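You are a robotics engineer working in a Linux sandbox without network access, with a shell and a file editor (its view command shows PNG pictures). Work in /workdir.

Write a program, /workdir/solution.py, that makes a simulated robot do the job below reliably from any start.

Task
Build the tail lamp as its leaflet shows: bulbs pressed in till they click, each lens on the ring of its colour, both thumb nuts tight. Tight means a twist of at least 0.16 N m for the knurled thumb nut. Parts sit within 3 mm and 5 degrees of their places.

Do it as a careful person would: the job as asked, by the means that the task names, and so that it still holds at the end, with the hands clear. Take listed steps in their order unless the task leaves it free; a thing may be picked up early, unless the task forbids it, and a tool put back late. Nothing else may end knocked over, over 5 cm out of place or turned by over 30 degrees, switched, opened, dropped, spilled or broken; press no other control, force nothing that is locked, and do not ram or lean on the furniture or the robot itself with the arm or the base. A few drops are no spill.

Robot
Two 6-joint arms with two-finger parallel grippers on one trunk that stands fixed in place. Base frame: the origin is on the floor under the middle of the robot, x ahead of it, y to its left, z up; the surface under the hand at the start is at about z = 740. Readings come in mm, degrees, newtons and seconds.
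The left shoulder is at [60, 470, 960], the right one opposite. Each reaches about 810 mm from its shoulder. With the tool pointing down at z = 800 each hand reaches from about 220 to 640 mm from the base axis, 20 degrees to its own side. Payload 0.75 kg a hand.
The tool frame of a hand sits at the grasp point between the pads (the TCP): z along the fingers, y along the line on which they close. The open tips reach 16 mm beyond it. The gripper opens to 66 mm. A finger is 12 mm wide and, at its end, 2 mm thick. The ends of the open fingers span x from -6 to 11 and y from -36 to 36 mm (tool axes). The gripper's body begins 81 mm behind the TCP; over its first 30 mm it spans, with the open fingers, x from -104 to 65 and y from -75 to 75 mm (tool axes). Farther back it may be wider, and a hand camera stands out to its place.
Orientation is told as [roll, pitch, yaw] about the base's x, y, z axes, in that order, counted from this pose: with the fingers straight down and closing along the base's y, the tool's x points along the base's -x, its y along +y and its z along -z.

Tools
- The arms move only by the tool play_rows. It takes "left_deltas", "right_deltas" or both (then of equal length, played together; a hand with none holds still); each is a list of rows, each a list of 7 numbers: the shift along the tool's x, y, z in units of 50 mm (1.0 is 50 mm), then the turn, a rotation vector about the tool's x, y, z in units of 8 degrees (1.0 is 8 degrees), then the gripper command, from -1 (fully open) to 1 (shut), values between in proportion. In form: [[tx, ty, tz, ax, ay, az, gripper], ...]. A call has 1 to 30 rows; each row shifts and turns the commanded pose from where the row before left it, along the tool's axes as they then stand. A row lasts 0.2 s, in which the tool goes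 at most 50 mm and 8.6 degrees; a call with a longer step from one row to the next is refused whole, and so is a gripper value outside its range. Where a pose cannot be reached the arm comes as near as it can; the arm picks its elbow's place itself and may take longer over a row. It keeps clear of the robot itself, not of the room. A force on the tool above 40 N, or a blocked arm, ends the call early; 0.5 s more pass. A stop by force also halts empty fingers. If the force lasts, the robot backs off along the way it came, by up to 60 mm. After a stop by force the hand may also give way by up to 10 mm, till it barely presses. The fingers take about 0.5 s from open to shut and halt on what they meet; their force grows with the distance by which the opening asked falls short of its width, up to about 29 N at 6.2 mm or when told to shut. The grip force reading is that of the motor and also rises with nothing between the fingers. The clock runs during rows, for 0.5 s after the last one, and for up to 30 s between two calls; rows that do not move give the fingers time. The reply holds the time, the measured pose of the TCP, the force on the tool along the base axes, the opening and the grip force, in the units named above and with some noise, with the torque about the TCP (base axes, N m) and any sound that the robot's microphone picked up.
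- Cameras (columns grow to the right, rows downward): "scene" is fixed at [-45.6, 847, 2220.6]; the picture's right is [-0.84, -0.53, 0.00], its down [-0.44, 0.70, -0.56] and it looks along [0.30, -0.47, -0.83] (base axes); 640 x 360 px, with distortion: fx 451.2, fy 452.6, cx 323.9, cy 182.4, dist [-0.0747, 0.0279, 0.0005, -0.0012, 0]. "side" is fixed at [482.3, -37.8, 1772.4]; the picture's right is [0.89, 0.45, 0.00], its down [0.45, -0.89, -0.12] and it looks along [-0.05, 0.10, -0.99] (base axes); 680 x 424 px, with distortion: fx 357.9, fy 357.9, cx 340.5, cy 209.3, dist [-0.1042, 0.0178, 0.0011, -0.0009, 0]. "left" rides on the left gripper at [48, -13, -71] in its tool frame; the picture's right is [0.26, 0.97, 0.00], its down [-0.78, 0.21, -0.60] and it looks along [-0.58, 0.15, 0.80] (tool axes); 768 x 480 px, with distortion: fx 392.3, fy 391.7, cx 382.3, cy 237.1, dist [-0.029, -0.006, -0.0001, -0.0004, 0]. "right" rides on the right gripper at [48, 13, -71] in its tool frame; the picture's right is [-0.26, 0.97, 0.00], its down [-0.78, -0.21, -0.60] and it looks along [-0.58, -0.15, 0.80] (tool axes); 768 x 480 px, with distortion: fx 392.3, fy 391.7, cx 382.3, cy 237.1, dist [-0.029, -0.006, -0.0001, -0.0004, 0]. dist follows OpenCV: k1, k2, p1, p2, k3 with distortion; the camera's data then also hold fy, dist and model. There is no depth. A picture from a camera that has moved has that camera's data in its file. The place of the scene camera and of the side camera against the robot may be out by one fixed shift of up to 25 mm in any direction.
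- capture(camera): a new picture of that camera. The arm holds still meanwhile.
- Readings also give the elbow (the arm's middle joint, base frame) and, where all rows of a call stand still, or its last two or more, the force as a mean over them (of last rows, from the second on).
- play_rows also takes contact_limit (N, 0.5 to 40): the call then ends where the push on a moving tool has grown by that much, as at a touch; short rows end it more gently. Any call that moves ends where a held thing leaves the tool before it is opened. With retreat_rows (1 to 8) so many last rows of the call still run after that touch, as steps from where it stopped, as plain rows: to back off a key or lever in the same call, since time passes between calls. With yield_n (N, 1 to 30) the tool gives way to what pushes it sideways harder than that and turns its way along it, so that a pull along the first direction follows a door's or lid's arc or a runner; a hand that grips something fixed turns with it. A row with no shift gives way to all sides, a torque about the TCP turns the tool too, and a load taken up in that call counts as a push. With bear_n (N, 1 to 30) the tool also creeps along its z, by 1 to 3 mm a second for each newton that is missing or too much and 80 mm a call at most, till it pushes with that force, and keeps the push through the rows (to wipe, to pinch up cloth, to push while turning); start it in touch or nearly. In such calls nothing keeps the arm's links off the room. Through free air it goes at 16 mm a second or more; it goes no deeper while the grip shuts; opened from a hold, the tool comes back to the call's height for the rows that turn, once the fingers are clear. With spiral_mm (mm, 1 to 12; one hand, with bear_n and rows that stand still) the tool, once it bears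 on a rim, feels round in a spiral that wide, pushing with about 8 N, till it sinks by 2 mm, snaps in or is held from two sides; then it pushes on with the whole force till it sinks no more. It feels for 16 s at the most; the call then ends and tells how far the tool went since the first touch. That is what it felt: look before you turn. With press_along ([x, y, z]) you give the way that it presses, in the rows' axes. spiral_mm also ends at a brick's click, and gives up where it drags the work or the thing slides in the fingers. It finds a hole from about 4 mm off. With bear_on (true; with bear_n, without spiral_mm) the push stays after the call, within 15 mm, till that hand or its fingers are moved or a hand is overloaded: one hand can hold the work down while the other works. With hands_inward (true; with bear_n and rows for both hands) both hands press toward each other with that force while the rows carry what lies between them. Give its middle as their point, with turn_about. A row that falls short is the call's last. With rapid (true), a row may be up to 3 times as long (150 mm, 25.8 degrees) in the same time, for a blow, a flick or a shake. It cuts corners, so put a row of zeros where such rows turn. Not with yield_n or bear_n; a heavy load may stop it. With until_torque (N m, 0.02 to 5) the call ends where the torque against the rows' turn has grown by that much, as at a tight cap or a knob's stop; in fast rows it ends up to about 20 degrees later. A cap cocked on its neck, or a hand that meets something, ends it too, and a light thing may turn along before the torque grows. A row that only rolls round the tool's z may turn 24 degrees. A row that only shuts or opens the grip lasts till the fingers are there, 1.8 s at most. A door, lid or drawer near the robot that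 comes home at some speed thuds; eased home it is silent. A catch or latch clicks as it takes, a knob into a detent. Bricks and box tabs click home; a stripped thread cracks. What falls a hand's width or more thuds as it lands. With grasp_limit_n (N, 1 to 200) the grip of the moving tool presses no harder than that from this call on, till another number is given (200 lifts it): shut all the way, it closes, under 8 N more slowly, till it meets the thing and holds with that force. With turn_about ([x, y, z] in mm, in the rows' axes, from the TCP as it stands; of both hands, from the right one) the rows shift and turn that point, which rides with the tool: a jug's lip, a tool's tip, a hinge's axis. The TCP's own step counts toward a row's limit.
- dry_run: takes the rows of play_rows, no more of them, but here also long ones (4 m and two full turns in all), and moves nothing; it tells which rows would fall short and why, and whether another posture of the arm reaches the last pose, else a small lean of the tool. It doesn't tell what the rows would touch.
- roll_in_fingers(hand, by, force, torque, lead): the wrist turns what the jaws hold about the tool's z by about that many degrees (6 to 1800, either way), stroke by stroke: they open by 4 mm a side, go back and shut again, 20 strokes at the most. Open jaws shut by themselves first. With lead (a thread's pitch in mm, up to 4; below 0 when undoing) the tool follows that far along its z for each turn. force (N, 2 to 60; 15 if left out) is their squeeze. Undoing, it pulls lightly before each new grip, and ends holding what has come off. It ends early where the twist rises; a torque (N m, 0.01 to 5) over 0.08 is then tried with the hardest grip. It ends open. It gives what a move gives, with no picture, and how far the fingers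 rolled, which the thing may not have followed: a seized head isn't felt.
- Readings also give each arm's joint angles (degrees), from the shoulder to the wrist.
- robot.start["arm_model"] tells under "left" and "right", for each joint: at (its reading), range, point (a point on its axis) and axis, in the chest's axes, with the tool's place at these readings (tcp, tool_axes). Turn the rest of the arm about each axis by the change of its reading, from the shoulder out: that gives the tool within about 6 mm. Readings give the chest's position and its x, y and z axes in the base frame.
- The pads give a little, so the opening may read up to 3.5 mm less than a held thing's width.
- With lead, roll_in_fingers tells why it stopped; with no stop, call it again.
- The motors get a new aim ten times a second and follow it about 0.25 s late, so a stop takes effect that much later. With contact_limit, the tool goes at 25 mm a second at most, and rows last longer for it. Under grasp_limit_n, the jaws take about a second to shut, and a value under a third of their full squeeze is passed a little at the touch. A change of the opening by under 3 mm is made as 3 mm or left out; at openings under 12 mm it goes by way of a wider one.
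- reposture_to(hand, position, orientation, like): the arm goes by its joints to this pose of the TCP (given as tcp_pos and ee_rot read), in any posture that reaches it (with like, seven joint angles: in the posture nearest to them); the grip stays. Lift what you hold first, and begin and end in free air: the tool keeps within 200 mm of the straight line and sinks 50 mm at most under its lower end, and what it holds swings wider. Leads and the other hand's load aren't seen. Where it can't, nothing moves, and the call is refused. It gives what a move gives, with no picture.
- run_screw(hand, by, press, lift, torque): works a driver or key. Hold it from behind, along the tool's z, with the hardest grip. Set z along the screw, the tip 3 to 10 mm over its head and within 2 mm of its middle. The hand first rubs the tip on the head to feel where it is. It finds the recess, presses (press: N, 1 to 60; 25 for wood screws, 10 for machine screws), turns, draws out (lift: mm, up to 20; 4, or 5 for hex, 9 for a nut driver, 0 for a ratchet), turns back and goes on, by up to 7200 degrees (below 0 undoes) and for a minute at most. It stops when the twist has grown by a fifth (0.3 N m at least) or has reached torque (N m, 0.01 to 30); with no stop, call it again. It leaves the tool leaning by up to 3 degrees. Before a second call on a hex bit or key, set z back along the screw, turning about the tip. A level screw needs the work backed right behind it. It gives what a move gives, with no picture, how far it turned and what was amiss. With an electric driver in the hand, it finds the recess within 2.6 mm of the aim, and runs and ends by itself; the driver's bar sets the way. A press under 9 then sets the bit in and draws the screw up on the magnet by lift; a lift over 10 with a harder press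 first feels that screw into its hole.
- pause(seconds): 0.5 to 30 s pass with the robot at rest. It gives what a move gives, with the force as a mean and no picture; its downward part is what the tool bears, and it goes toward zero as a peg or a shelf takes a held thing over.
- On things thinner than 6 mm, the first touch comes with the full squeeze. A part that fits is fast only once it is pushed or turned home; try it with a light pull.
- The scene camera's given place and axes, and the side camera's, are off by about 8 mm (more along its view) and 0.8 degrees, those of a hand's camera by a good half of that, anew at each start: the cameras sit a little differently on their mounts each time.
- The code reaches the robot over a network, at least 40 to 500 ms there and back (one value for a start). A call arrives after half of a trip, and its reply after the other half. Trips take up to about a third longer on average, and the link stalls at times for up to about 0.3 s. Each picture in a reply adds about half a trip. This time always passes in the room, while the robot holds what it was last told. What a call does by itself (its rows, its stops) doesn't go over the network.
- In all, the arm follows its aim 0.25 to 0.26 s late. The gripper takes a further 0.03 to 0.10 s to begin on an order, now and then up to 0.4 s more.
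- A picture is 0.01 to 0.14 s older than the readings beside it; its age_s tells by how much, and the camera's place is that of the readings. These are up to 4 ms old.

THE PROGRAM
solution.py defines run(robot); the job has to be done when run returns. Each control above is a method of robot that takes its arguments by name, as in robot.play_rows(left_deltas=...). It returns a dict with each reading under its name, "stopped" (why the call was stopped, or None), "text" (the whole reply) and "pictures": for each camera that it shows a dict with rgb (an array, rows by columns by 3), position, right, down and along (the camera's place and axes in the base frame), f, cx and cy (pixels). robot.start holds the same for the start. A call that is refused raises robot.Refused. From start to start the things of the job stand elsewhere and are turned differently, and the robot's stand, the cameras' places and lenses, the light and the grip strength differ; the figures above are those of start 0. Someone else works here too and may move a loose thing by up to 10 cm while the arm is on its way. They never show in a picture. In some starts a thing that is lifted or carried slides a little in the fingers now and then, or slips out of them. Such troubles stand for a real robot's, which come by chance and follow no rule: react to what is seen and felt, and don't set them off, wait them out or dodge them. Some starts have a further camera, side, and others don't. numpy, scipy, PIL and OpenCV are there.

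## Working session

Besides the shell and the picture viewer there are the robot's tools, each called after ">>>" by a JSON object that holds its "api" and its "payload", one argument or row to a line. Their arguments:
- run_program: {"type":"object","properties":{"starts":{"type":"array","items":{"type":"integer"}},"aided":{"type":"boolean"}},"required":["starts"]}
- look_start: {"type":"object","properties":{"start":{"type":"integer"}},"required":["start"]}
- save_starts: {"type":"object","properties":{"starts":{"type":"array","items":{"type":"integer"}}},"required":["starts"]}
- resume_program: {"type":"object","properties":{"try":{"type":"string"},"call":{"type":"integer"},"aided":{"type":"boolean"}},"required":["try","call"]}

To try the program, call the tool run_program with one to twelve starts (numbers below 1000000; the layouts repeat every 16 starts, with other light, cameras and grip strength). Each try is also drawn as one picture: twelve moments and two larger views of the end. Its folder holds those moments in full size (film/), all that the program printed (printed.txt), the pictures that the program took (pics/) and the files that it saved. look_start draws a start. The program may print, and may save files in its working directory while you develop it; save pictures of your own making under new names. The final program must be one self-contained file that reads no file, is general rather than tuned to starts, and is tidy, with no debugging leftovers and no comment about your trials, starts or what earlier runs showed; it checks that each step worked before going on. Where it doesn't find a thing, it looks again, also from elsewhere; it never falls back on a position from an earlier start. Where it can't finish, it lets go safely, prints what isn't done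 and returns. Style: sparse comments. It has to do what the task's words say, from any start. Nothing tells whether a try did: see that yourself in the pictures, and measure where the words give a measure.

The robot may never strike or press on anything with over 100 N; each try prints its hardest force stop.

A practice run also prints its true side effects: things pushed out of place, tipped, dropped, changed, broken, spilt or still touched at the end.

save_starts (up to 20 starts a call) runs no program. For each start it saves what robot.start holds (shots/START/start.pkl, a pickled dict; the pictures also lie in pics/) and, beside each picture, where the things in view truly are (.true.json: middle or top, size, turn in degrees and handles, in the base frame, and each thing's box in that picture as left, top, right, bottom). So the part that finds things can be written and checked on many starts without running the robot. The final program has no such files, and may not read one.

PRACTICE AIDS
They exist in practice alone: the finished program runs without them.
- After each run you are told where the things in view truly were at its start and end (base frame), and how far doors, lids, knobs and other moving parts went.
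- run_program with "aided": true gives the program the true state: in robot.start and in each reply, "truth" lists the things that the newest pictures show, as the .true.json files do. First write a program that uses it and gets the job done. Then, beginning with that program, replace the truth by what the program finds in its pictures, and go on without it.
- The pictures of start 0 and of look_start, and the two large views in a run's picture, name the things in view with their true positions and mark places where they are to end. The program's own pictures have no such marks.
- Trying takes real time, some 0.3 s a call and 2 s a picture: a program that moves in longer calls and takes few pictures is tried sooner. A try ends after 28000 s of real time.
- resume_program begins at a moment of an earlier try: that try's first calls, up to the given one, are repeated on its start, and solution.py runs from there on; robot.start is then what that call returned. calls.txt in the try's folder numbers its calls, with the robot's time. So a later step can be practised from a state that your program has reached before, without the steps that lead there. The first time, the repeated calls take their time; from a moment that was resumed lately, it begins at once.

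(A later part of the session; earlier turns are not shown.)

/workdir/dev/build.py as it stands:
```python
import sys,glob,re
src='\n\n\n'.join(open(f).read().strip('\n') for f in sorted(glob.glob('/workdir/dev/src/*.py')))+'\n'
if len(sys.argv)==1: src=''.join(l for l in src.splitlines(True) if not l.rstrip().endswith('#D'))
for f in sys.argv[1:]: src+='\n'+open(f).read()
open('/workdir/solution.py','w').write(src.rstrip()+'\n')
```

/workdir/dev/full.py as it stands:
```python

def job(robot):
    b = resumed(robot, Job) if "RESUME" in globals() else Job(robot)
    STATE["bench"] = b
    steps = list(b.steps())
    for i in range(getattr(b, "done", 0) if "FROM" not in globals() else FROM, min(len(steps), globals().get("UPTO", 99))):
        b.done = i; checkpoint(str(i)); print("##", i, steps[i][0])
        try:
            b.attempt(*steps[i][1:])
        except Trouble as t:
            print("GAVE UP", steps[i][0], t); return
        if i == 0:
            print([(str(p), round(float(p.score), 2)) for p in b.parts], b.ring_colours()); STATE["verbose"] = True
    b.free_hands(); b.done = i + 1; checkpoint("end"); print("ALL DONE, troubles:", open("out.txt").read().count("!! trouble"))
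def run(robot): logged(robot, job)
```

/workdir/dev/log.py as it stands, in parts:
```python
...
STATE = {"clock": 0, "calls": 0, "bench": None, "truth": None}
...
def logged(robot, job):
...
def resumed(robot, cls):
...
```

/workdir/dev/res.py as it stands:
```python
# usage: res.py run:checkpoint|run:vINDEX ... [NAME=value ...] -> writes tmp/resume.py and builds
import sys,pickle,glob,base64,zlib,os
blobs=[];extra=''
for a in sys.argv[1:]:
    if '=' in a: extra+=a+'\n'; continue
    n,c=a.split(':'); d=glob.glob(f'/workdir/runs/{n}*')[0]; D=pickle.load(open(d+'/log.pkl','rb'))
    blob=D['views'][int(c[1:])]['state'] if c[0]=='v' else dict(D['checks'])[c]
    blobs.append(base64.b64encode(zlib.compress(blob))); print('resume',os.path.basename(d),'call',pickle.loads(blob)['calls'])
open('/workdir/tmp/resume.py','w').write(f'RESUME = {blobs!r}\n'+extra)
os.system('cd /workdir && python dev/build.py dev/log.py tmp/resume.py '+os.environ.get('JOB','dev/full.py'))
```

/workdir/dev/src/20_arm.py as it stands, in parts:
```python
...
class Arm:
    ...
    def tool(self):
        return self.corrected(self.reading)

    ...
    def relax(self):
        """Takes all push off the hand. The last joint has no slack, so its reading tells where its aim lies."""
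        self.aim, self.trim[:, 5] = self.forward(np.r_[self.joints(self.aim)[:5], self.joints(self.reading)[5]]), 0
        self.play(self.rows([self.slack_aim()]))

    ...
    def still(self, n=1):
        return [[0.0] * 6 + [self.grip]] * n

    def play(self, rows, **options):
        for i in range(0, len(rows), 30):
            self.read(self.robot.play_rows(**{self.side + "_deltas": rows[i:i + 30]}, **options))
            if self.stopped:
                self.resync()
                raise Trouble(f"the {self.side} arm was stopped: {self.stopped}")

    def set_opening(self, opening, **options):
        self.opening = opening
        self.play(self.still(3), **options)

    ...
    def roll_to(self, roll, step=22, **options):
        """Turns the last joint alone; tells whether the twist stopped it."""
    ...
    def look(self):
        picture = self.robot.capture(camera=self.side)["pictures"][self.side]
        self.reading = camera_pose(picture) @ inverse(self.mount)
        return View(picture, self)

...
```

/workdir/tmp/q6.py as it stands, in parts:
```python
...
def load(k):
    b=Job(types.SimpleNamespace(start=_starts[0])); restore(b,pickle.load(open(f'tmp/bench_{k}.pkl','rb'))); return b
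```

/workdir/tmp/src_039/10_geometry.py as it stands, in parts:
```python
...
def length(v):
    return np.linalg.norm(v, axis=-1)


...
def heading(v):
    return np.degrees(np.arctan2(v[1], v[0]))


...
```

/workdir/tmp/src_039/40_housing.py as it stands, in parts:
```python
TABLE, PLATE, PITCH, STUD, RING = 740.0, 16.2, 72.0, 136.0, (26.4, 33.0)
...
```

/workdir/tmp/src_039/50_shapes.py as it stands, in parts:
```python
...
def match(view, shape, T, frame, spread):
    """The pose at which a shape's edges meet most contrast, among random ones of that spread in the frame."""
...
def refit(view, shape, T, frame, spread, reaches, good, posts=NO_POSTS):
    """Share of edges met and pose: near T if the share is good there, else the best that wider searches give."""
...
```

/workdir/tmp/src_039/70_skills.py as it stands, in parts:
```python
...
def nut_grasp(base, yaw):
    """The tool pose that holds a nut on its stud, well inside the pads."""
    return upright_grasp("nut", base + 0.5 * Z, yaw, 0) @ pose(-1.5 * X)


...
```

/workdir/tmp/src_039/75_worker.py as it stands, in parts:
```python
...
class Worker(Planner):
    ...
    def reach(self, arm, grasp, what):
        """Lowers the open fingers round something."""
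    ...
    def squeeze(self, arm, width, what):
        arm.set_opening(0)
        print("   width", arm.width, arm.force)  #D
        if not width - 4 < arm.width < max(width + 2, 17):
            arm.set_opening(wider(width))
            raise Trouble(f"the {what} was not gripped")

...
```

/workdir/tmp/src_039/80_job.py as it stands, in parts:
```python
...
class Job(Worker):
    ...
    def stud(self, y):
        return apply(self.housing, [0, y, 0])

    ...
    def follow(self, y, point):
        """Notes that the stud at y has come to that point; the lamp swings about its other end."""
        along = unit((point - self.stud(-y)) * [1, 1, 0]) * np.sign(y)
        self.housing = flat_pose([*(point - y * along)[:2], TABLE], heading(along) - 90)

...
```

```bash
cd /workdir; cat > tmp/nt.py <<'E'
import sys,glob,pickle,re,numpy as np
for n in sys.argv[1:]:
    d=glob.glob(f'runs/{n}*')[0]; D=pickle.load(open(d+'/log.pkl','rb')); V=D['views']; print('==',d)
    vi=None; drift=''
    for l in open(d+'/out.txt'):
        m=re.match(r'\s+view (\d+) c(\d+) (\w) stroke',l)
        if m: vi=int(m[1]); drift=''
        if 'drift' in l: drift=l.strip()
        if l.startswith('!!') or (l.startswith('##') and 'nut' in l): print(l.strip())
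        if l.startswith('   stroke'):
            v=V[vi]; T=v['truth'] or []
            h=[t for t in T if 'housing' in t['name']]; nn=[t for t in T if 'thumb' in t['name']]
            s=''
            if h and nn:
                y=136 if v['side']=='left' else -136; p=v['housing']@[0,y,0,1]
                k=min(nn,key=lambda t:np.linalg.norm(np.subtract(t['centre'],p[:3])))
                s=f"before: turn {(h[0]['yaw']-k['yaw'])%360:6.1f} z {k['centre'][2]} hy {h[0]['yaw']}"
            print(v['side'][0],vi,v['call'],s,'|',l.strip()[7:],drift)
E
python tmp/nt.py 041_start127 041_start128
```

```text
== runs/041_start127
## 11 starting the left nut
## 12 tightening the left nut
l 109 463 before: turn  174.0 z 780.0 hy -92.0 | 0.05 0.12 163 21.6 0.05 35.8 [ 0.96  0.   19.26] 32.5 
l 110 477 before: turn  140.0 z 779.0 hy -93.0 | 0.01 0.12 163 21.8 0.01 34.8 [ 1.8   0.   19.72] 31.6 drift [3.66 3.89 0.  ] [3.28 3.01] 21.8
l 111 487 before: turn  105.0 z 778.0 hy -94.0 | 0.04 0.12 163 22.1 0.04 33.9 [ 2.06  0.   19.61] 30.7 drift [5.74 6.15 0.  ] [3.27 4.98] 22.1
l 112 500 before: turn   72.0 z 777.0 hy -94.0 | 0.03 0.12 163 22.1 0.03 35.6 [ 3.83  0.   18.89] 29.8 drift [5.34 7.32 0.  ] [3.35 1.4 ] 22.1
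l 113 510 before: turn   37.0 z 776.0 hy -94.0 | 0.08 0.12 163 22.1 0.08 32.6 [ 2.66  0.   19.28] 28.9 drift [5.94 6.55 0.  ] [1.26 3.  ] 22.1
l 114 520 before: turn    4.0 z 775.0 hy -93.0 | 0.05 0.12 163 21.6 0.05 33.2 [ 2.51  0.   20.78] 28.0 drift [3.02 6.19 0.  ] [3.38 4.12] 21.8
l 115 532 before: turn  324.0 z 775.0 hy -94.0 | 0.12 0.12 -26 21.8 -0.22 33.0 [ 3.12  0.   21.49] 27.1 drift [6.94 7.59 0.  ] [4.17 4.02] 21.6
l 116 542 before: turn  106.0 z 774.0 hy -92.0 | 0.17 0.3 24 22.1 0.17 29.6 [ 3.13  0.   18.67] 27.0 drift [-1.97  6.52  0.  ] [1.64 2.99] 21.8
l 117 553 before: turn  108.0 z 774.0 hy -94.0 | 0.23 0.3 24 22.1 0.23 28.8 [ 2.04  0.   17.57] 27.0 
l 118 567 before: turn  109.0 z 774.0 hy -94.0 | 0.23 0.3 24 22.1 0.23 30.1 [ 1.56 -0.   18.92] 27.0 drift [4.43 3.18 0.  ] [4.24 3.38] 22.1
l 119 577 before: turn  110.0 z 774.0 hy -94.0 | 0.16 0.3 24 22.1 0.16 31.0 [ 2.89  0.   19.86] 27.0 drift [4.63 3.04 0.  ] [1.96 3.69] 22.1
l 120 587 before: turn  111.0 z 774.0 hy -94.0 | 0.17 0.3 24 21.8 0.17 30.1 [ 1.46 -0.   18.82] 27.0 drift [4.07 3.7  0.  ] [4.07 3.8 ] 22.1
l 121 598 before: turn  112.0 z 774.0 hy -94.0 | 0.2 0.3 24 21.8 0.2 30.7 [ 2.39  0.   19.6 ] 27.0 drift [5.11 3.65 0.  ] [4.81 3.65] 22.1
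## 13 starting the right nut
## 14 tightening the right nut
r 131 655 before: turn  234.0 z 780.0 hy -96.0 | 0.08 0.12 163 21.6 0.08 35.5 [ 3.11 -0.   19.34] 32.5 
r 132 664 before: turn  201.0 z 779.0 hy -96.0 | 0.06 0.12 163 21.6 0.06 35.1 [ 2.2  -0.   19.54] 31.6 
r 133 673 before: turn  165.0 z 778.0 hy -97.0 | 0.05 0.12 163 22.1 0.05 33.7 [ 2.43  0.   19.04] 30.7 
r 134 681 before: turn  131.0 z 777.0 hy -97.0 | 0.03 0.12 163 22.1 0.03 33.2 [ 2.71  0.   19.91] 29.8 drift [-5.35  2.28  0.  ] [-3.93  2.01] 22.1
r 135 692 before: turn   95.0 z 776.0 hy -97.0 | 0.06 0.12 163 21.8 0.06 31.6 [ 2.75 -0.   19.43] 28.9 
r 136 700 before: turn   56.0 z 775.0 hy -98.0 | 0.09 0.12 163 21.6 0.09 32.1 [ 2.38  0.   20.88] 28.0 drift [-6.47  2.06  0.  ] [-4.13  1.54] 21.6
r 137 710 before: turn   19.0 z 775.0 hy -98.0 | 0.12 0.12 -92 21.8 -0.18 33.1 [ 2.42 -0.   21.81] 27.1 drift [-6.59  1.6   0.  ] [-3.99  1.69] 21.8
r 138 720 before: turn   94.0 z 774.0 hy -98.0 | 0.11 0.3 24 22.1 0.11 29.3 [ 1.67 -0.   18.27] 27.0 drift [-6.42  1.8   0.  ] [-3.79  2.04] 21.6
r 139 733 before: turn  101.0 z 774.0 hy -98.0 | 0.14 0.3 24 22.1 0.14 30.5 [ 2.83 -0.   19.03] 27.0 drift [-6.28  2.59  0.  ] [-1.9   2.34] 21.6
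r 140 747 before: turn  105.0 z 774.0 hy -97.0 | 0.2 0.3 24 22.1 0.2 30.8 [ 2.6   0.   19.57] 27.0 drift [-3.59  3.5   0.  ] [-3.49  3.4 ] 21.8
r 141 762 before: turn  108.0 z 774.0 hy -97.0 | 0.24 0.3 24 22.1 0.24 29.5 [ 0.56 -0.   17.43] 27.0 drift [-4.58  3.99  0.  ] [-2.6   1.97] 22.1
r 142 772 before: turn  111.0 z 774.0 hy -98.0 | 0.25 0.3 24 21.8 0.25 30.4 [ 3.33  0.   18.93] 27.0 drift [-6.5   2.69  0.  ] [-4.02  2.19] 22.1
r 143 783 before: turn  112.0 z 774.0 hy -98.0 | 0.27 0.3 24 21.8 0.27 29.8 [ 1.95 -0.   18.49] 27.0 drift [-6.41  2.76  0.  ] [-3.34  1.41] 22.1
== runs/041_start128
!! trouble: the reflector is not where it was
## 11 starting the left nut
## 12 tightening the left nut
l 125 541 before: turn   26.0 z 780.0 hy -93.0 | 0.02 0.12 163 22.0 0.02 34.7 [ 2.78 -0.   18.96] 32.5 
l 126 554 before: turn  350.0 z 779.0 hy -93.0 | 0.04 0.12 163 21.8 0.04 35.0 [ 3.23  0.   19.81] 31.6 
l 127 563 before: turn  313.0 z 778.0 hy -94.0 | 0.06 0.12 163 21.8 0.06 33.6 [ 1.96 -0.   18.82] 30.7 drift [2.75 9.05 0.  ] [4.22 8.25] 22.0
l 128 579 before: turn  277.0 z 777.0 hy -95.0 | 0.0 0.12 163 22.0 0.0 31.3 [ 2.4  -0.   17.92] 29.8 drift [ 6.34 12.1   0.  ] [ 6.34 12.06] 22.0
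l 129 595 before: turn  241.0 z 776.0 hy -95.0 | 0.05 0.12 163 22.3 0.05 32.1 [ 1.84  0.   19.25] 28.9 drift [ 7.76 13.99  0.  ] [2.39 5.31] 22.3
l 130 606 before: turn  209.0 z 775.0 hy -94.0 | 0.05 0.12 163 22.0 0.05 31.7 [ 2.75 -0.   20.12] 28.0 drift [2.78 6.78 0.  ] [2.04 5.17] 22.0
l 131 618 before: turn  172.0 z 775.0 hy -94.0 | 0.12 0.12 -15 21.8 -0.18 32.5 [ 2.94 -0.   21.51] 27.1 drift [2.82 9.07 0.  ] [4.13 7.62] 21.8
l 132 634 before: turn  316.0 z 774.0 hy -94.0 | 0.18 0.3 24 21.8 0.18 30.1 [ 2.38  0.   19.41] 27.0 drift [-0.03 10.17  0.  ] [3.04 8.03] 22.3
l 133 646 before: turn  320.0 z 774.0 hy -94.0 | 0.18 0.3 24 21.8 0.18 31.7 [ 4.07  0.   20.49] 27.0 drift [3.13 8.4  0.  ] [3.52 7.61] 22.0
l 134 662 before: turn  320.0 z 774.0 hy -95.0 | 0.19 0.3 24 21.8 0.19 29.7 [ 2.93 -0.   18.49] 27.0 drift [3.89 8.02 0.  ] [3.88 8.01] 22.0
l 135 673 before: turn  321.0 z 774.0 hy -95.0 | 0.19 0.3 24 21.8 0.19 29.2 [ 3.56 -0.   18.52] 27.0 drift [3.31 8.3  0.  ] [2.05 4.96] 22.0
l 136 684 before: turn  323.0 z 774.0 hy -94.0 | 0.13 0.3 24 21.8 0.13 29.8 [ 2.08  0.   18.52] 27.0 drift [2.19 4.77 0.  ] [2.08 4.76] 22.0
l 137 694 before: turn  324.0 z 774.0 hy -94.0 | 0.15 0.3 24 21.8 0.15 30.1 [ 2.64 -0.   18.81] 27.0 drift [2.81 4.96 0.  ] [2.85 4.86] 22.0
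l 138 705 before: turn  325.0 z 774.0 hy -94.0 | 0.11 0.3 24 21.8 0.11 30.7 [ 3.43  0.   18.87] 27.0 drift [2.08 5.24 0.  ] [3.11 4.02] 22.0
l 139 715 before: turn  325.0 z 774.0 hy -95.0 | 0.12 0.3 24 21.8 0.12 31.4 [ 2.64 -0.   19.67] 27.0 drift [3.7 4.  0. ] [3.37 3.98] 21.8
l 140 726 before: turn  326.0 z 774.0 hy -95.0 | 0.05 0.3 24 21.8 0.05 29.6 [ 1.91  0.   18.5 ] 27.0 drift [5.71 3.57 0.  ] [2.55 3.74] 21.8
l 141 736 before: turn  329.0 z 774.0 hy -94.0 | 0.08 0.3 24 22.0 0.08 30.8 [ 2.91 -0.   18.86] 27.0 drift [3.21 3.87 0.  ] [3.24 3.86] 21.8
l 142 746 before: turn  330.0 z 774.0 hy -95.0 | 0.12 0.12 -147 22.0 -0.08 32.7 [ 3.22 -0.   21.64] 27.0 drift [5.73 3.76 0.  ] [2.18 3.85] 22.3
l 143 757 before: turn  331.0 z 774.0 hy -94.0 | 0.11 0.3 24 22.0 0.11 29.0 [ 2.23  0.   17.83] 27.0 
l 144 771 before: turn  331.0 z 774.0 hy -95.0 | 0.13 0.3 24 22.0 0.13 30.6 [ 3.56  0.   19.71] 27.0 drift [3.76 3.4  0.  ] [2.66 3.64] 21.8
l 145 782 before: turn  332.0 z 774.0 hy -95.0 | 0.14 0.3 24 22.0 0.14 28.4 [ 2.65 -0.   17.65] 27.0 drift [3.72 3.88 0.  ] [2.74 3.68] 21.8
l 146 794 before: turn  332.0 z 774.0 hy -95.0 | 0.12 0.3 24 22.0 0.12 30.8 [ 3.39  0.   19.57] 27.0 
l 147 805 before: turn  333.0 z 774.0 hy -95.0 | 0.14 0.3 24 22.0 0.14 28.7 [ 2.39  0.   17.55] 27.0 drift [4.05 3.79 0.  ] [2.96 3.74] 21.8
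l 148 815 before: turn  334.0 z 774.0 hy -95.0 | 0.18 0.3 24 22.3 0.18 31.3 [ 2.08 -0.   19.09] 27.0 drift [3.81 4.03 0.  ] [3.33 4.05] 21.8
l 149 826 before: turn  335.0 z 774.0 hy -95.0 | 0.18 0.3 24 22.3 0.18 30.7 [ 2.54  0.   19.23] 27.0 drift [5.99 4.44 0.  ] [4.   4.35] 21.8
l 150 836 before: turn  335.0 z 774.0 hy -96.0 | 0.13 0.3 24 22.3 0.13 29.9 [ 4.48 -0.   18.7 ] 27.0 drift [8.09 5.42 0.  ] [4.58 5.15] 22.0
l 151 846 before: turn  336.0 z 774.0 hy -95.0 | 0.04 0.3 24 22.3 0.04 29.7 [ 1.57  0.   18.74] 27.0 drift [5.79 5.4  0.  ] [2.28 5.15] 21.8
l 152 859 before: turn  336.0 z 774.0 hy -95.0 | 0.15 0.3 24 22.3 0.15 29.7 [ 2.88  0.   18.6 ] 27.0 drift [2.26 5.08 0.  ] [2.53 4.71] 21.8
!! trouble: the nut is not tight
l 155 887 before: turn  336.0 z 774.0 hy -95.0 | 0.12 0.12 -157 22.3 -0.15 33.2 [ 1.68 -0.   22.23] 27.0 
l 156 896 before: turn  336.0 z 774.0 hy -95.0 | 0.14 0.3 24 22.3 0.14 29.2 [ 1.82 -0.   18.64] 27.0 
l 157 907 before: turn  336.0 z 774.0 hy -95.0 | 0.12 0.3 24 22.3 0.12 29.3 [ 2.56 -0.   18.61] 27.0 
l 158 917 before: turn  337.0 z 774.0 hy -96.0 | 0.1 0.3 24 22.3 0.1 27.5 [ 2.2   0.   17.49] 27.0 
l 159 925 before: turn  337.0 z 774.0 hy -96.0 | 0.14 0.3 24 22.3 0.14 31.2 [ 2.63  0.   19.83] 27.0 
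l 160 934 before: turn  339.0 z 774.0 hy -96.0 | 0.18 0.3 24 22.0 0.18 31.4 [ 2.71 -0.   19.64] 27.0 
l 161 942 before: turn  338.0 z 774.0 hy -97.0 | 0.2 0.3 24 22.0 0.2 29.6 [ 3.36  0.   18.7 ] 27.0 drift [5.52 0.79 0.  ] [3.14 1.48] 22.0
l 162 958 before: turn  340.0 z 774.0 hy -96.0 | 0.15 0.3 24 22.0 0.15 29.9 [ 2.8   0.   18.57] 27.0 
l 163 967 before: turn  339.0 z 774.0 hy -97.0 | 0.18 0.3 24 22.0 0.18 29.8 [ 1.93 -0.   18.49] 27.0 drift [5.37 1.55 0.  ] [2.19 2.01] 22.0
l 164 981 before: turn  340.0 z 774.0 hy -96.0 | 0.18 0.3 24 22.0 0.18 30.1 [ 2.68  0.   18.88] 27.0 
l 165 989 before: turn  341.0 z 774.0 hy -96.0 | 0.23 0.3 24 22.0 0.23 31.2 [ 3.1  -0.   19.96] 27.0 
## 13 starting the right nut
## 14 tightening the right nut
r 178 1067 before: turn  115.0 z 780.0 hy -100.0 | 0.03 0.12 163 21.5 0.03 39.7 [ 0.63  0.   24.01] 32.5 
r 179 1081 before: turn   80.0 z 779.0 hy -100.0 | 0.06 0.12 163 21.8 0.06 33.8 [ 3.69  0.   19.18] 31.6 
r 180 1095 before: turn   45.0 z 778.0 hy -101.0 | 0.06 0.12 163 22.0 0.06 32.1 [ 3.53  0.   17.35] 30.7 
r 181 1109 before: turn   10.0 z 777.0 hy -101.0 | 0.05 0.12 163 22.3 0.05 33.5 [ 2.43  0.   19.44] 29.8 drift [-6.53  3.17  0.  ] [-6.01  2.4 ] 22.3
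r 182 1119 before: turn  336.0 z 776.0 hy -102.0 | 0.08 0.12 163 22.3 0.08 32.4 [ 0.93  0.   19.55] 28.9 drift [-9.59  4.1   0.  ] [-4.59  3.64] 22.3
r 183 1135 before: turn  300.0 z 775.0 hy -101.0 | 0.12 0.12 133 21.8 -0.06 30.7 [ 3.56 -0.   18.68] 28.0 drift [-5.7   3.45  0.  ] [-4.29  3.12] 22.0
r 184 1152 before: turn  228.0 z 775.0 hy -102.0 | 0.1 0.3 24 22.3 0.1 30.4 [ 1.53 -0.   19.39] 27.1 drift [-8.55  4.88  0.  ] [-8.03  4.52] 22.3
r 185 1163 before: turn  251.0 z 775.0 hy -102.0 | 0.03 0.3 24 21.8 0.03 29.8 [ 2.14  0.   18.35] 27.1 drift [-7.49  5.76  0.  ] [-6.67  5.46] 22.0
r 186 1174 before: turn  268.0 z 775.0 hy -102.0 | 0.18 0.3 24 22.0 0.18 28.3 [ 1.93 -0.   16.86] 27.0 drift [-6.94  6.8   0.  ] [-5.1   4.45] 22.0
r 187 1184 before: turn  289.0 z 774.0 hy -102.0 | 0.16 0.3 24 21.8 0.16 31.0 [ 1.81 -0.   19.73] 27.0 drift [-7.16  5.24  0.  ] [-7.16  5.15] 22.3
r 188 1195 before: turn  298.0 z 774.0 hy -102.0 | 0.2 0.3 24 22.0 0.2 29.5 [ 1.23  0.   17.75] 27.0 drift [-5.53  5.22  0.  ] [-5.32  5.26] 22.0
r 189 1205 before: turn  319.0 z 774.0 hy -102.0 | 0.19 0.3 24 21.8 0.19 29.7 [ 1.96  0.   17.28] 27.0 drift [-5.22  5.11  0.  ] [-3.04  2.64] 22.3
r 190 1216 before: turn  324.0 z 774.0 hy -102.0 | 0.16 0.3 24 21.8 0.16 28.9 [ 2.03 -0.   17.8 ] 27.0 drift [-8.53  4.74  0.  ] [-6.9   4.56] 22.0
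r 191 1226 before: turn  324.0 z 774.0 hy -103.0 | 0.12 0.3 24 21.8 0.12 30.2 [ 2.79  0.   19.11] 27.0 drift [-12.05   5.37   0.  ] [-8.51  4.88] 22.0
r 192 1236 before: turn  326.0 z 774.0 hy -103.0 | 0.04 0.3 24 21.8 0.04 29.6 [ 2.09 -0.   18.53] 27.0 drift [-12.26   6.26   0.  ] [-7.93  5.63] 22.0
r 193 1246 before: turn  330.0 z 774.0 hy -103.0 | 0.25 0.3 24 21.8 0.25 31.1 [ 1.81 -0.   20.  ] 27.0 drift [-11.94   7.33   0.  ] [-8.51  7.03] 21.8
```

```bash
cd /workdir && cat > tmp/nt2.py <<'E'
import sys,glob,pickle,numpy as np
d=glob.glob(f'runs/{sys.argv[1]}*')[0]; D=pickle.load(open(d+'/log.pkl','rb')); V=D['views']
for i in range(int(sys.argv[2]),len(V)):
    v=V[i]; print(i,v['call'],v['side'],v['tag'][:2],[(t['name'][-8:],t['centre'],t['yaw']) for t in v['truth'] or [] if 'housing' in t['name'] or 'thumb' in t['name']])
print([t for t in V[-3]['truth'] if 'thumb' in t['name']])
print([c[0] for c in D['checks']])
E
python tmp/nt2.py 041_start128 186; cat tmp/j.py; python tmp/j.py 041_start128 1205 1260; sed -n '/def reach/,/def take/p;/def squeeze/,/def close_on/p' dev/src/75_worker.py | head -90; grep -n -A8 "^def nut_grasp" dev/src/*.py
```

```text
186 1174 right ['stroke', 'tighten_nut'] [(' housing', [495.0, 65.0, 757.0], -102.0), ('humb nut', [474.0, -70.0, 775.0], -10.0), ('humb nut', [530.0, 196.0, 774.0], -83.0)]
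187 1184 right ['stroke', 'tighten_nut'] [(' housing', [495.0, 63.0, 757.0], -102.0), ('humb nut', [473.0, -71.0, 774.0], -31.0), ('humb nut', [530.0, 195.0, 774.0], -83.0)]
188 1195 right ['stroke', 'tighten_nut'] [(' housing', [495.0, 63.0, 757.0], -102.0), ('humb nut', [473.0, -71.0, 774.0], -40.0), ('humb nut', [530.0, 195.0, 774.0], -83.0)]
189 1205 right ['stroke', 'tighten_nut'] [(' housing', [496.0, 64.0, 757.0], -102.0), ('humb nut', [475.0, -71.0, 774.0], -61.0), ('humb nut', [530.0, 195.0, 774.0], -83.0)]
190 1216 right ['stroke', 'tighten_nut'] [(' housing', [494.0, 63.0, 757.0], -102.0), ('humb nut', [472.0, -72.0, 774.0], -66.0), ('humb nut', [530.0, 194.0, 774.0], -83.0)]
191 1226 right ['stroke', 'tighten_nut'] [(' housing', [492.0, 63.0, 757.0], -103.0), ('humb nut', [468.0, -71.0, 774.0], -67.0), ('humb nut', [530.0, 194.0, 774.0], -84.0)]
192 1236 right ['stroke', 'tighten_nut'] [(' housing', [493.0, 64.0, 757.0], -103.0), ('humb nut', [468.0, -70.0, 774.0], -69.0), ('humb nut', [530.0, 195.0, 774.0], -84.0)]
193 1246 right ['stroke', 'tighten_nut'] [(' housing', [493.0, 65.0, 757.0], -103.0), ('humb nut', [470.0, -69.0, 774.0], -73.0), ('humb nut', [531.0, 196.0, 774.0], -84.0)]
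194 1261 right ['tighten_nut', 'attempt'] [(' housing', [494.0, 66.0, 757.0], -103.0), ('humb nut', [471.0, -68.0, 774.0], -94.0), ('humb nut', [531.0, 197.0, 774.0], -83.0)]
195 1263 left ['straddle', 'slide_lamp'] [(' housing', [494.0, 66.0, 757.0], -103.0), ('humb nut', [471.0, -68.0, 774.0], -94.0), ('humb nut', [531.0, 197.0, 774.0], -83.0)]
196 1268 right ['straddle', 'slide_lamp'] [(' housing', [494.0, 66.0, 757.0], -103.0), ('humb nut', [471.0, -68.0, 774.0], -94.0), ('humb nut', [531.0, 197.0, 774.0], -83.0)]
197 1279 left ['slide_lamp', 'put_back'] [(' housing', [501.0, 59.0, 757.0], -92.0), ('humb nut', [502.0, -77.0, 774.0], -84.0), ('humb nut', [514.0, 195.0, 774.0], -73.0)]
[{'name': 'knurled thumb nut', 'centre': [471.0, -68.0, 774.0], 'size': [22.0, 22.0, 15.0], 'yaw': -94.0, 'tilt': 0, 'foot_top_z': [767.0, 782.0]}, {'name': 'knurled thumb nut', 'centre': [531.0, 197.0, 774.0], 'size': [22.0, 22.0, 15.0], 'yaw': -83.0, 'tilt': 0, 'foot_top_z': [767.0, 782.0]}]
['0', '1', '2', '3', '4', '5', '6', '7', '8', '9', '10', '11', '12', '13', '14', '15', 'end']
import sys; exec(open('/workdir/dev/lib.py').read())
r=Run(sys.argv[1]); a,b=int(sys.argv[2]),int(sys.argv[3])
arms={s:fake_arm(0,s) for s in ('left','right')}
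for s in arms: arms[s].bias=r.bias[s]
np.set_printoptions(precision=1)
for c,side,f,g,n,aim,q,F,Tq,w,q0,trim,load in r.joints:
    if a<=c<=b:
        A=arms[side]; T=A.corrected(A.forward(q)); print(c,side[0],f,g,n,'tip',apply(T,16*Z),'q',q.round().astype(int).tolist(),'aim-q',(aim-q).round(1).tolist(),'F',F,'w',w)
1206 r move reach 2 tip [465.4 -75.4 767. ] q [44, 60, 44, 0, 77, 0] aim-q [-0.1, 0.2, -2.3, -0.2, 0.9, -0.2] F [-3.2 -2.9  2.9] w 33.9
1207 r settle reach 2 tip [468.3 -75.2 770.7] q [44, 60, 44, -1, 77, 0] aim-q [0.0, -1.9, -2.0, -0.2, 0.5, -0.0] F [ 4.7  2.8 -1.9] w 33.9
1208 r relax stroke 1 tip [467.6 -75.2 768.5] q [44, 60, 45, 0, 76, 0] aim-q [-0.0, -0.8, -2.0, -0.3, 1.0, 0.0] F [ 2.1  1.5 -1.1] w 33.9
1209 r set_opening squeeze 3 tip [467.4 -75.2 768.6] q [44, 60, 45, 0, 76, 1] aim-q [-0.0, -0.9, -1.9, -0.3, 0.8, -0.1] F [ 1.9  1.9 -0.1] w 22.3
1210 r move stroke 4 tip [470.1 -77.5 770.4] q [43, 60, 44, 0, 77, 0] aim-q [-0.5, -1.1, -1.1, -0.3, -0.1, 0.1] F [-6.7 -4.8 -3.4] w 22.3
1211 r relax stroke 1 tip [469.6 -77.7 769.6] q [43, 60, 45, 0, 77, 0] aim-q [-0.0, -0.8, -1.8, -0.2, 0.6, -0.2] F [ 0.7  0.9 -3.6] w 22.3
1212 r roll_to stroke 10 tip [465.7 -75.7 769.7] q [44, 60, 45, 0, 77, 23] aim-q [-0.4, -0.8, -1.8, -0.2, 0.3, 1.2] F [-6.2 -4.3 -2.4] w 21.8
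1213 r set_opening stroke 3 tip [465.9 -75.8 769.6] q [44, 60, 45, 0, 77, 23] aim-q [-0.4, -0.8, -1.8, -0.1, 0.4, 1.0] F [ 2.7  2.6 -0.4] w 33.6
1214 r relax stroke 1 tip [465.6 -75.6 770.2] q [44, 60, 44, 0, 77, 24] aim-q [-0.0, -1.0, -1.2, -0.2, 0.1, -1.0] F [-2.3 -1.8 -0.5] w 33.6
1215 r roll_to stroke 3 tip [465.5 -75.7 770.2] q [44, 60, 44, 0, 77, 1] aim-q [0.0, -0.9, -1.2, -0.3, 0.1, -1.3] F [-1.1 -1.1 -0.1] w 33.6
1217 r move reach 2 tip [465.  -75.2 769.4] q [44, 59, 46, 0, 76, 2] aim-q [0.1, -1.9, -1.3, -0.1, 0.5, -1.1] F [ 6.6  6.3 -2.4] w 33.6
1218 r relax stroke 1 tip [463.9 -75.4 769. ] q [44, 59, 46, 0, 76, 2] aim-q [-0.0, -1.0, -1.4, -0.3, 0.2, 0.0] F [-3.9 -2.3 -0.2] w 33.6
1219 r set_opening squeeze 3 tip [464.2 -75.6 769.1] q [44, 59, 45, 0, 76, 2] aim-q [-0.1, -1.0, -1.4, -0.1, 0.2, -0.2] F [-2.8 -2.9 -0.1] w 22.0
1220 r move stroke 5 tip [465.6 -75.7 768.8] q [44, 60, 44, 0, 77, 2] aim-q [-0.8, 0.4, -2.4, -0.3, 0.7, -0.3] F [-3.1 -1.   4. ] w 22.0
1221 r relax stroke 1 tip [465.8 -75.7 768.7] q [44, 60, 44, 0, 77, 2] aim-q [0.0, -0.9, -1.4, -0.2, 0.5, 0.1] F [ 0.  -1.3  4.9] w 22.0
1222 r roll_to stroke 9 tip [462.6 -74.8 768.9] q [44, 60, 44, 0, 77, 23] aim-q [-0.3, -0.8, -1.6, -0.2, 0.2, 1.1] F [-2.8 -3.2  0. ] w 21.8
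1223 r set_opening stroke 3 tip [463.  -74.8 768.9] q [44, 60, 44, 0, 77, 23] aim-q [-0.2, -0.8, -1.6, -0.2, 0.3, 1.1] F [ 2.6  2.4 -0.3] w 33.6
1224 r relax stroke 1 tip [463.1 -74.9 768.9] q [44, 60, 44, 0, 77, 24] aim-q [-0.0, -0.8, -1.6, -0.1, 0.6, -1.0] F [-0.7 -0.3 -0.2] w 33.6
1225 r roll_to stroke 3 tip [462.7 -74.9 768.7] q [44, 60, 44, 0, 77, 1] aim-q [-0.0, -0.9, -1.6, -0.2, 0.5, -1.3] F [ 2.8  2.7 -0.4] w 33.6
1227 r move reach 2 tip [461.6 -74.5 770.3] q [44, 59, 47, 0, 76, 2] aim-q [0.2, -1.9, -1.1, -0.2, 0.4, -0.8] F [ 6.6  6.8 -1.3] w 33.6
1228 r relax stroke 1 tip [461.3 -74.5 770.3] q [44, 59, 46, 0, 76, 2] aim-q [-0.0, -0.9, -1.4, -0.1, 0.4, -0.2] F [-1.8 -2.4  0.3] w 33.6
1229 r set_opening squeeze 3 tip [461.2 -74.4 770.3] q [44, 59, 46, 0, 76, 2] aim-q [0.0, -0.9, -1.5, -0.2, 0.4, -0.1] F [-2.5 -2.3  0. ] w 22.0
1230 r move stroke 6 tip [464.7 -74.8 770.2] q [44, 60, 44, 0, 78, 1] aim-q [-1.0, 0.3, -2.3, -0.3, 0.5, -0.1] F [-7.9 -5.1  3.7] w 22.0
1231 r relax stroke 1 tip [464.7 -74.9 770.2] q [44, 60, 44, 0, 78, 1] aim-q [0.0, -0.9, -1.6, -0.2, 0.6, 0.1] F [4.5 3.  4.4] w 22.0
1232 r roll_to stroke 9 tip [462.  -74.3 770.2] q [44, 60, 44, 0, 78, 23] aim-q [-0.2, -0.8, -1.7, -0.2, 0.3, 1.0] F [-5.9 -4.7 -0.7] w 21.8
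1233 r set_opening stroke 3 tip [462.3 -74.4 770.1] q [44, 60, 44, 0, 78, 23] aim-q [-0.2, -0.8, -1.8, -0.0, 0.4, 0.9] F [ 2.6  2.2 -0.3] w 33.6
1234 r relax stroke 1 tip [461.8 -74.7 770.1] q [44, 60, 44, 0, 78, 24] aim-q [0.0, -0.9, -1.5, -0.1, 0.4, -1.0] F [-1.6 -3.4  0.6] w 33.6
1235 r roll_to stroke 3 tip [462.1 -73.9 769.8] q [44, 60, 44, 0, 78, 1] aim-q [0.0, -0.9, -1.6, -0.2, 0.7, -1.4] F [ 4.6  3.8 -0.9] w 33.6
1237 r move reach 2 tip [460.6 -73.3 770.1] q [44, 59, 46, 0, 76, 3] aim-q [0.1, -1.9, -1.2, -0.2, 0.4, -1.1] F [ 7.4  7.1 -1.5] w 33.6
1238 r relax stroke 1 tip [460.4 -73.8 769.7] q [44, 59, 47, 0, 76, 3] aim-q [0.0, -0.8, -1.9, -0.2, 0.8, 0.0] F [-1.3 -1.1 -0.3] w 33.6
1239 r set_opening squeeze 3 tip [460.5 -74.  769.7] q [44, 59, 46, 0, 76, 3] aim-q [0.0, -0.9, -1.7, -0.1, 0.6, 0.1] F [-0.2 -0.6 -0.1] w 22.0
1240 r move stroke 6 tip [464.8 -74.6 769.6] q [44, 60, 44, 0, 78, 1] aim-q [-1.0, 0.2, -1.9, -0.3, 0.5, 0.2] F [-6.8 -4.7  3.6] w 22.0
1241 r relax stroke 1 tip [464.8 -74.6 769.7] q [44, 60, 44, 0, 78, 1] aim-q [0.0, -1.0, -1.3, -0.2, 0.4, 0.0] F [-2.2 -1.5  0.1] w 22.0
1242 r roll_to stroke 9 tip [463.4 -72.9 769.6] q [44, 60, 44, 0, 78, 24] aim-q [-0.2, -1.0, -1.3, -0.3, 0.5, 0.5] F [2.4 2.2 1. ] w 21.8
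1243 r set_opening stroke 3 tip [463.9 -72.9 769.6] q [44, 60, 43, 0, 78, 24] aim-q [-0.2, -1.0, -1.3, -0.1, 0.5, 0.4] F [2.3 2.3 0.6] w 33.9
1244 r relax stroke 1 tip [464.  -73.  769.8] q [44, 60, 43, 0, 78, 24] aim-q [0.0, -0.9, -1.5, -0.2, 0.6, -0.5] F [-1.2  0.7 -1.2] w 33.9
1245 r roll_to stroke 3 tip [464.3 -73.3 769.7] q [44, 60, 44, 0, 78, 1] aim-q [0.0, -0.8, -1.7, -0.0, 0.7, -0.9] F [ 0.1  0.5 -1.5] w 33.9
1247 r move reach 2 tip [461.8 -72.3 772. ] q [44, 59, 45, 0, 77, 1] aim-q [0.1, -1.7, -1.3, -0.1, 0.3, -0.3] F [ 7.6  6.6 -1.6] w 33.9
1248 r settle reach 2 tip [461.6 -72.5 771.1] q [44, 59, 45, 0, 76, 1] aim-q [-0.0, -0.8, -1.1, -0.3, 0.1, -0.2] F [2.2 1.9 0.3] w 33.9
1249 r relax stroke 1 tip [461.5 -72.7 771.1] q [44, 59, 46, 0, 76, 1] aim-q [-0.0, -0.7, -1.7, -0.2, 0.5, 0.0] F [-0.1 -0.9 -1.5] w 33.9
1250 r set_opening squeeze 3 tip [460.6 -73.1 771.2] q [44, 59, 45, 0, 77, 2] aim-q [-0.0, -0.8, -1.6, -0.2, 0.2, -0.3] F [-2.7 -2.3 -0.2] w 21.8
1251 r move stroke 6 tip [464.  -73.3 771.1] q [44, 60, 43, 0, 78, 0] aim-q [-1.1, 0.1, -1.8, -0.5, 0.3, -0.1] F [-7.7 -6.1  4.2] w 21.8
1252 r relax stroke 1 tip [464.  -73.4 771.1] q [44, 60, 43, 0, 78, 0] aim-q [0.0, -0.8, -1.6, -0.2, 0.5, 0.0] F [1.1 1.4 3.3] w 21.8
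1253 r roll_to stroke 9 tip [463.  -73.3 771.1] q [44, 60, 43, 0, 78, 22] aim-q [-0.1, -0.8, -1.5, -0.2, 0.2, 1.6] F [-1.4 -1.7 -0.2] w 21.8
1254 r set_opening stroke 3 tip [463.1 -73.4 771.6] q [44, 60, 43, 0, 78, 24] aim-q [-0.1, -0.8, -1.4, -0.2, 0.1, -0.4] F [-3.9 -3.7 -0.3] w 33.9
1255 r relax stroke 1 tip [463.  -73.4 771.6] q [44, 60, 43, 0, 78, 24] aim-q [-0.0, -0.8, -1.6, -0.2, 0.5, -0.0] F [ 1.4  1.1 -0.4] w 33.9
1256 r set_opening let_go 3 tip [463.2 -73.6 771.6] q [44, 60, 43, 0, 79, 24] aim-q [-0.0, -0.8, -1.5, -0.1, 0.4, -0.0] F [-0.1 -0.1 -0.1] w 44.7
1257 l set_opening let_go 3 tip [505.1 170.3 763.2] q [27, 48, 72, 19, 55, -83] aim-q [0.1, -1.4, -1.0, -0.1, -0.6, 0.4] F [-1.   0.7 -0.1] w 44.4
1258 r move let_go 5 tip [463.6 -73.1 823.1] q [44, 58, 39, 0, 86, 24] aim-q [-0.0, -2.2, -1.3, -0.1, 0.3, 0.0] F [-0.7  0.  -2.5] w 44.7
1259 l move let_go 6 tip [505.  184.1 822.3] q [25, 42, 72, 18, 62, -82] aim-q [-0.0, -2.6, -1.3, -0.2, -0.3, 0.5] F [ 0.9  0.  -2.6] w 44.4
1260 l move travel 16 tip [ 293.3  390.9 1002.3] q [17, -17, 116, -4, 79, -4] aim-q [0.2, -2.1, 0.9, 0.0, -1.1, 0.9] F [ 2.7 -0.6  0. ] w 44.4
    def reach(self, arm, grasp, what):
        """Lowers the open fingers round something."""
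        arm.move(grasp, speed=12)
        for error in (1.0, 2.4):
            arm.settle(grasp, [PAD, 0, 10], side=error, up=error, turn=2.5, tries=6)
        print("   grasp error", arm.error(grasp, [PAD, 0, 10]), arm.force)  #D
        if length(arm.error(grasp, [PAD, 0, 10])[:3]) > 3.5:
            raise Trouble(f"the fingers did not get round the {what}")

    def take(self, arm, part, grasp, width):
    def squeeze(self, arm, width, what):
        arm.set_opening(0)
        print("   width", arm.width, arm.force)  #D
        if not width - 4 < arm.width < max(width + 2, 17):
            arm.set_opening(wider(width))
            raise Trouble(f"the {what} was not gripped")

    def close_on(self, arm, part, width):
dev/src/70_skills.py:17:def nut_grasp(base, yaw):
dev/src/70_skills.py-18-    """The tool pose that holds a nut on its stud, well inside the pads."""
dev/src/70_skills.py-19-    return upright_grasp("nut", base + 0.5 * Z, yaw, 0) @ pose(-1.5 * X)
dev/src/70_skills.py-20-
dev/src/70_skills.py-21-
dev/src/70_skills.py-22-def lying_grasp(bulb, station, turn, lean, roll):
dev/src/70_skills.py-23-    """The tool pose that holds a lying bulb at that distance from its tip; with no turn the camera is over the dome."""
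dev/src/70_skills.py-24-    R, a = hand_axes(heading(-bulb.pose[:3, 2]) + turn, lean), np.radians(lean)
dev/src/70_skills.py-25-    depth = 8 - 6 * abs(np.sin(a)) - abs(roll) / 4
```

```bash
cd /workdir && grep -l "@ curve" runs/*/out.txt | while read f; do echo "== $f"; grep "^@" $f | cut -c1-200; done | head -90
```

```text
== runs/034_start60/out.txt
@ spin (32.0, 779.0)
@ spin (-2.0, 778.0)
@ spin (-37.0, 777.0)
@ spin (-72.0, 776.0)
@ spin (-107.0, 775.0)
@ spin (-145.0, 775.0)
@ first stop (-3.0, 774.0)
@ heave 0.08 stop (-4.0, 774.0)
@ heave 0.1 stop (-6.0, 774.0)
@ heave 0.12 stop (-7.0, 774.0)
@ heave 0.14 stop (-7.0, 774.0)
@ heave 0.16 stop (-8.0, 774.0)
@ heave 0.18 stop (-7.0, 774.0)
@ heave 0.2 stop (-6.0, 774.0)
@ heave 0.22 stop (-3.0, 774.0)
@ heave 0.25 stop (-1.0, 774.0)
@ heave 0.3 0.19 (3.0, 774.0)
@ heave 0.3 0.19 (3.0, 774.0)
@ heave 0.3 0.18 (5.0, 774.0)
@ heave 0.3 0.19 (6.0, 774.0)
@ curve 0.19 0.24 0.17 0.14 -0.02 0.1 0.11 0.13 0.11 0.12 0.23 0.19 0.0 0.01 0.05 0.09 0.16 0.09 0.08 0.18 24.0
@ (11.0, 774.0)
@ free 0.02 -0.01 0.05 0.03 0.03 0.02 0.03 0.01 0.01 0.03
```

```bash
cd /workdir && cat > dev/tight2.py <<'E'


def true_turn(b, arm, y):
    arm.look(); T = STATE["last"]["truth"]
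    h = [t for t in T if "housing" in t["name"]]; n = [t for t in T if "thumb" in t["name"]]
    if not h or not n: return None
    n = min(n, key=lambda t: length(np.subtract(t["centre"], b.stud(y))))
    return round((h[0]["yaw"] - n["yaw"]) % 360), h[0]["yaw"]
def grab(b, arm, y, start):
    arm.roll_to(start)
    shape, seat = b.lamp.members[-1]; T = b.housing @ seat
    share, found = refit(arm.look(), shape, T, T, [3, 3, 0.5, 0.1, 0.1, 0.01], (2, 1.2, 0.8, 0.5), 0.78)
    b.follow(y, found[:3, 3]); b.reach(arm, nut_grasp(found[:3, 3], heading(-arm.tool[:3, 0])), "nut"); arm.relax()
    b.squeeze(arm, 22, "nut")
def job(robot):
    b = resumed(robot, Job); STATE["verbose"] = False
    y = STUD if b.done == 12 else -STUD
    arm = b.left if y > 0 else b.right
    arm.play(arm.still())
    for start, end in PLAN:
        grab(b, arm, y, start)
        print("@ grip", STATE["last"][arm.side + "_grasp_force"], arm.torque[2], true_turn(b, arm, y))
        for a in np.arange(start, end + 0.1 * np.sign(end - start), 4 * np.sign(end - start))[1:]:
            arm.roll_to(a, 4.1); t = [arm.torque[2]]
            for _ in range(2): arm.play(arm.still()); t.append(arm.torque[2])
            print("@", int(a), "tq", round(np.mean(t), 3), t, "w", arm.width, "F", arm.force, true_turn(b, arm, y))
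        arm.set_opening(34); arm.relax(); t = []
        for a in (4, 8, 12, 16):
            arm.roll_to(end + a * np.sign(end - start), 4.1); t.append(arm.torque[2])
        print("@ free", np.array(t), true_turn(b, arm, y))
def run(robot): logged(robot, job)
E
JOB=dev/tight2.py python dev/res.py 041_start128:v184 'PLAN=[(-32,32),(-32,32),(-32,32),(32,-32)]'
```

```text
resume 041_start128 call 1152
```

>>> {"api": "resume_program", "payload": {
  "try": "041_start128",
  "call": 1152,
  "aided": true
}}

```text
start 128: the program ran to its end; ended at 2074 s after 315 calls; force stops 0; side effects: tl bezel is still touched; picture: runs/042_start128/film.png
truly, at the start (base frame, mm): tail lamp housing middle [496.0, 61.0, 757.0], turned -92.0 degrees; lamp reflector middle [423.0, 276.0, 750.0], turned 88.0 degrees; orange lens middle [574.0, -297.0, 765.0], turned 123.0 degrees; lamp reflector middle [515.0, 296.0, 750.0], turned -14.0 degrees; red lens middle [330.0, -144.0, 765.0], turned 9.0 degrees; lamp reflector middle [603.0, 305.0, 750.0], turned 42.0 degrees; white lens middle [427.0, -238.0, 765.0], turned 146.0 degrees; chrome bezel middle [612.0, 57.0, 752.0], turned -92.0 degrees; wedge bulb middle [444.0, 404.0, 750.0], turned 142.0 degrees; wedge bulb middle [524.0, 369.0, 750.0], turned -45.0 degrees; wedge bulb middle [321.0, 137.0, 750.0], turned 105.0 degrees; knurled thumb nut middle [401.0, -114.0, 747.0], turned -56.0 degrees; knurled thumb nut middle [411.0, 27.0, 747.0], turned 27.0 degrees
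truly, at the end (base frame, mm): tail lamp housing middle [487.0, 68.0, 757.0], turned -105.0 degrees; lamp reflector middle [476.0, -4.0, 766.0], turned 18.0 degrees; orange lens middle [512.0, 135.0, 781.0], turned 125.0 degrees; lamp reflector middle [512.0, 135.0, 766.0], turned -37.0 degrees; red lens middle [494.0, 65.0, 781.0], turned 88.0 degrees; lamp reflector middle [494.0, 66.0, 766.0], turned 2.0 degrees; white lens middle [476.0, -4.0, 781.0], turned 105.0 degrees; chrome bezel middle [494.0, 65.0, 763.0], turned -105.0 degrees; wedge bulb middle [494.0, 66.0, 779.0], turned -105.0 degrees; wedge bulb middle [512.0, 135.0, 779.0], turned -104.0 degrees; wedge bulb middle [475.0, -4.0, 779.0], turned 78.0 degrees; knurled thumb nut middle [459.0, -66.0, 774.0], turned -47.0 degrees; knurled thumb nut middle [528.0, 197.0, 774.0], turned -85.0 degrees; tail lamp leaflet middle [800.0, 147.0, 873.0], turned -98.0 degrees; kit box leaflet middle [728.0, -318.0, 873.0], turned 88.0 degrees; dirty filter middle [492.0, -454.0, 762.0], turned -89.0 degrees
truly, parts that move: blue kit box left side turns from 90 (shut) to 0 (open) degrees: 0 at the start, 0 to 0 on the way, 0 at the end; blue kit box left lid wing turns from 90 (shut) to 0 (open) degrees: 0 at the start, 0 to 0 on the way, 0 at the end
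@ -32 tq -0.083 [np.float64(-0.13), np.float64(-0.08), np.float64(-0.04)] w 21.8 F [-0.43 -0.54  0.02] (302, -105.0)
@ free [-0.01 -0.03 -0.01  0.01] (302, -105.0)
calls 1467 pictures 76 clock 2073.3 real 2358 cpu 6
```

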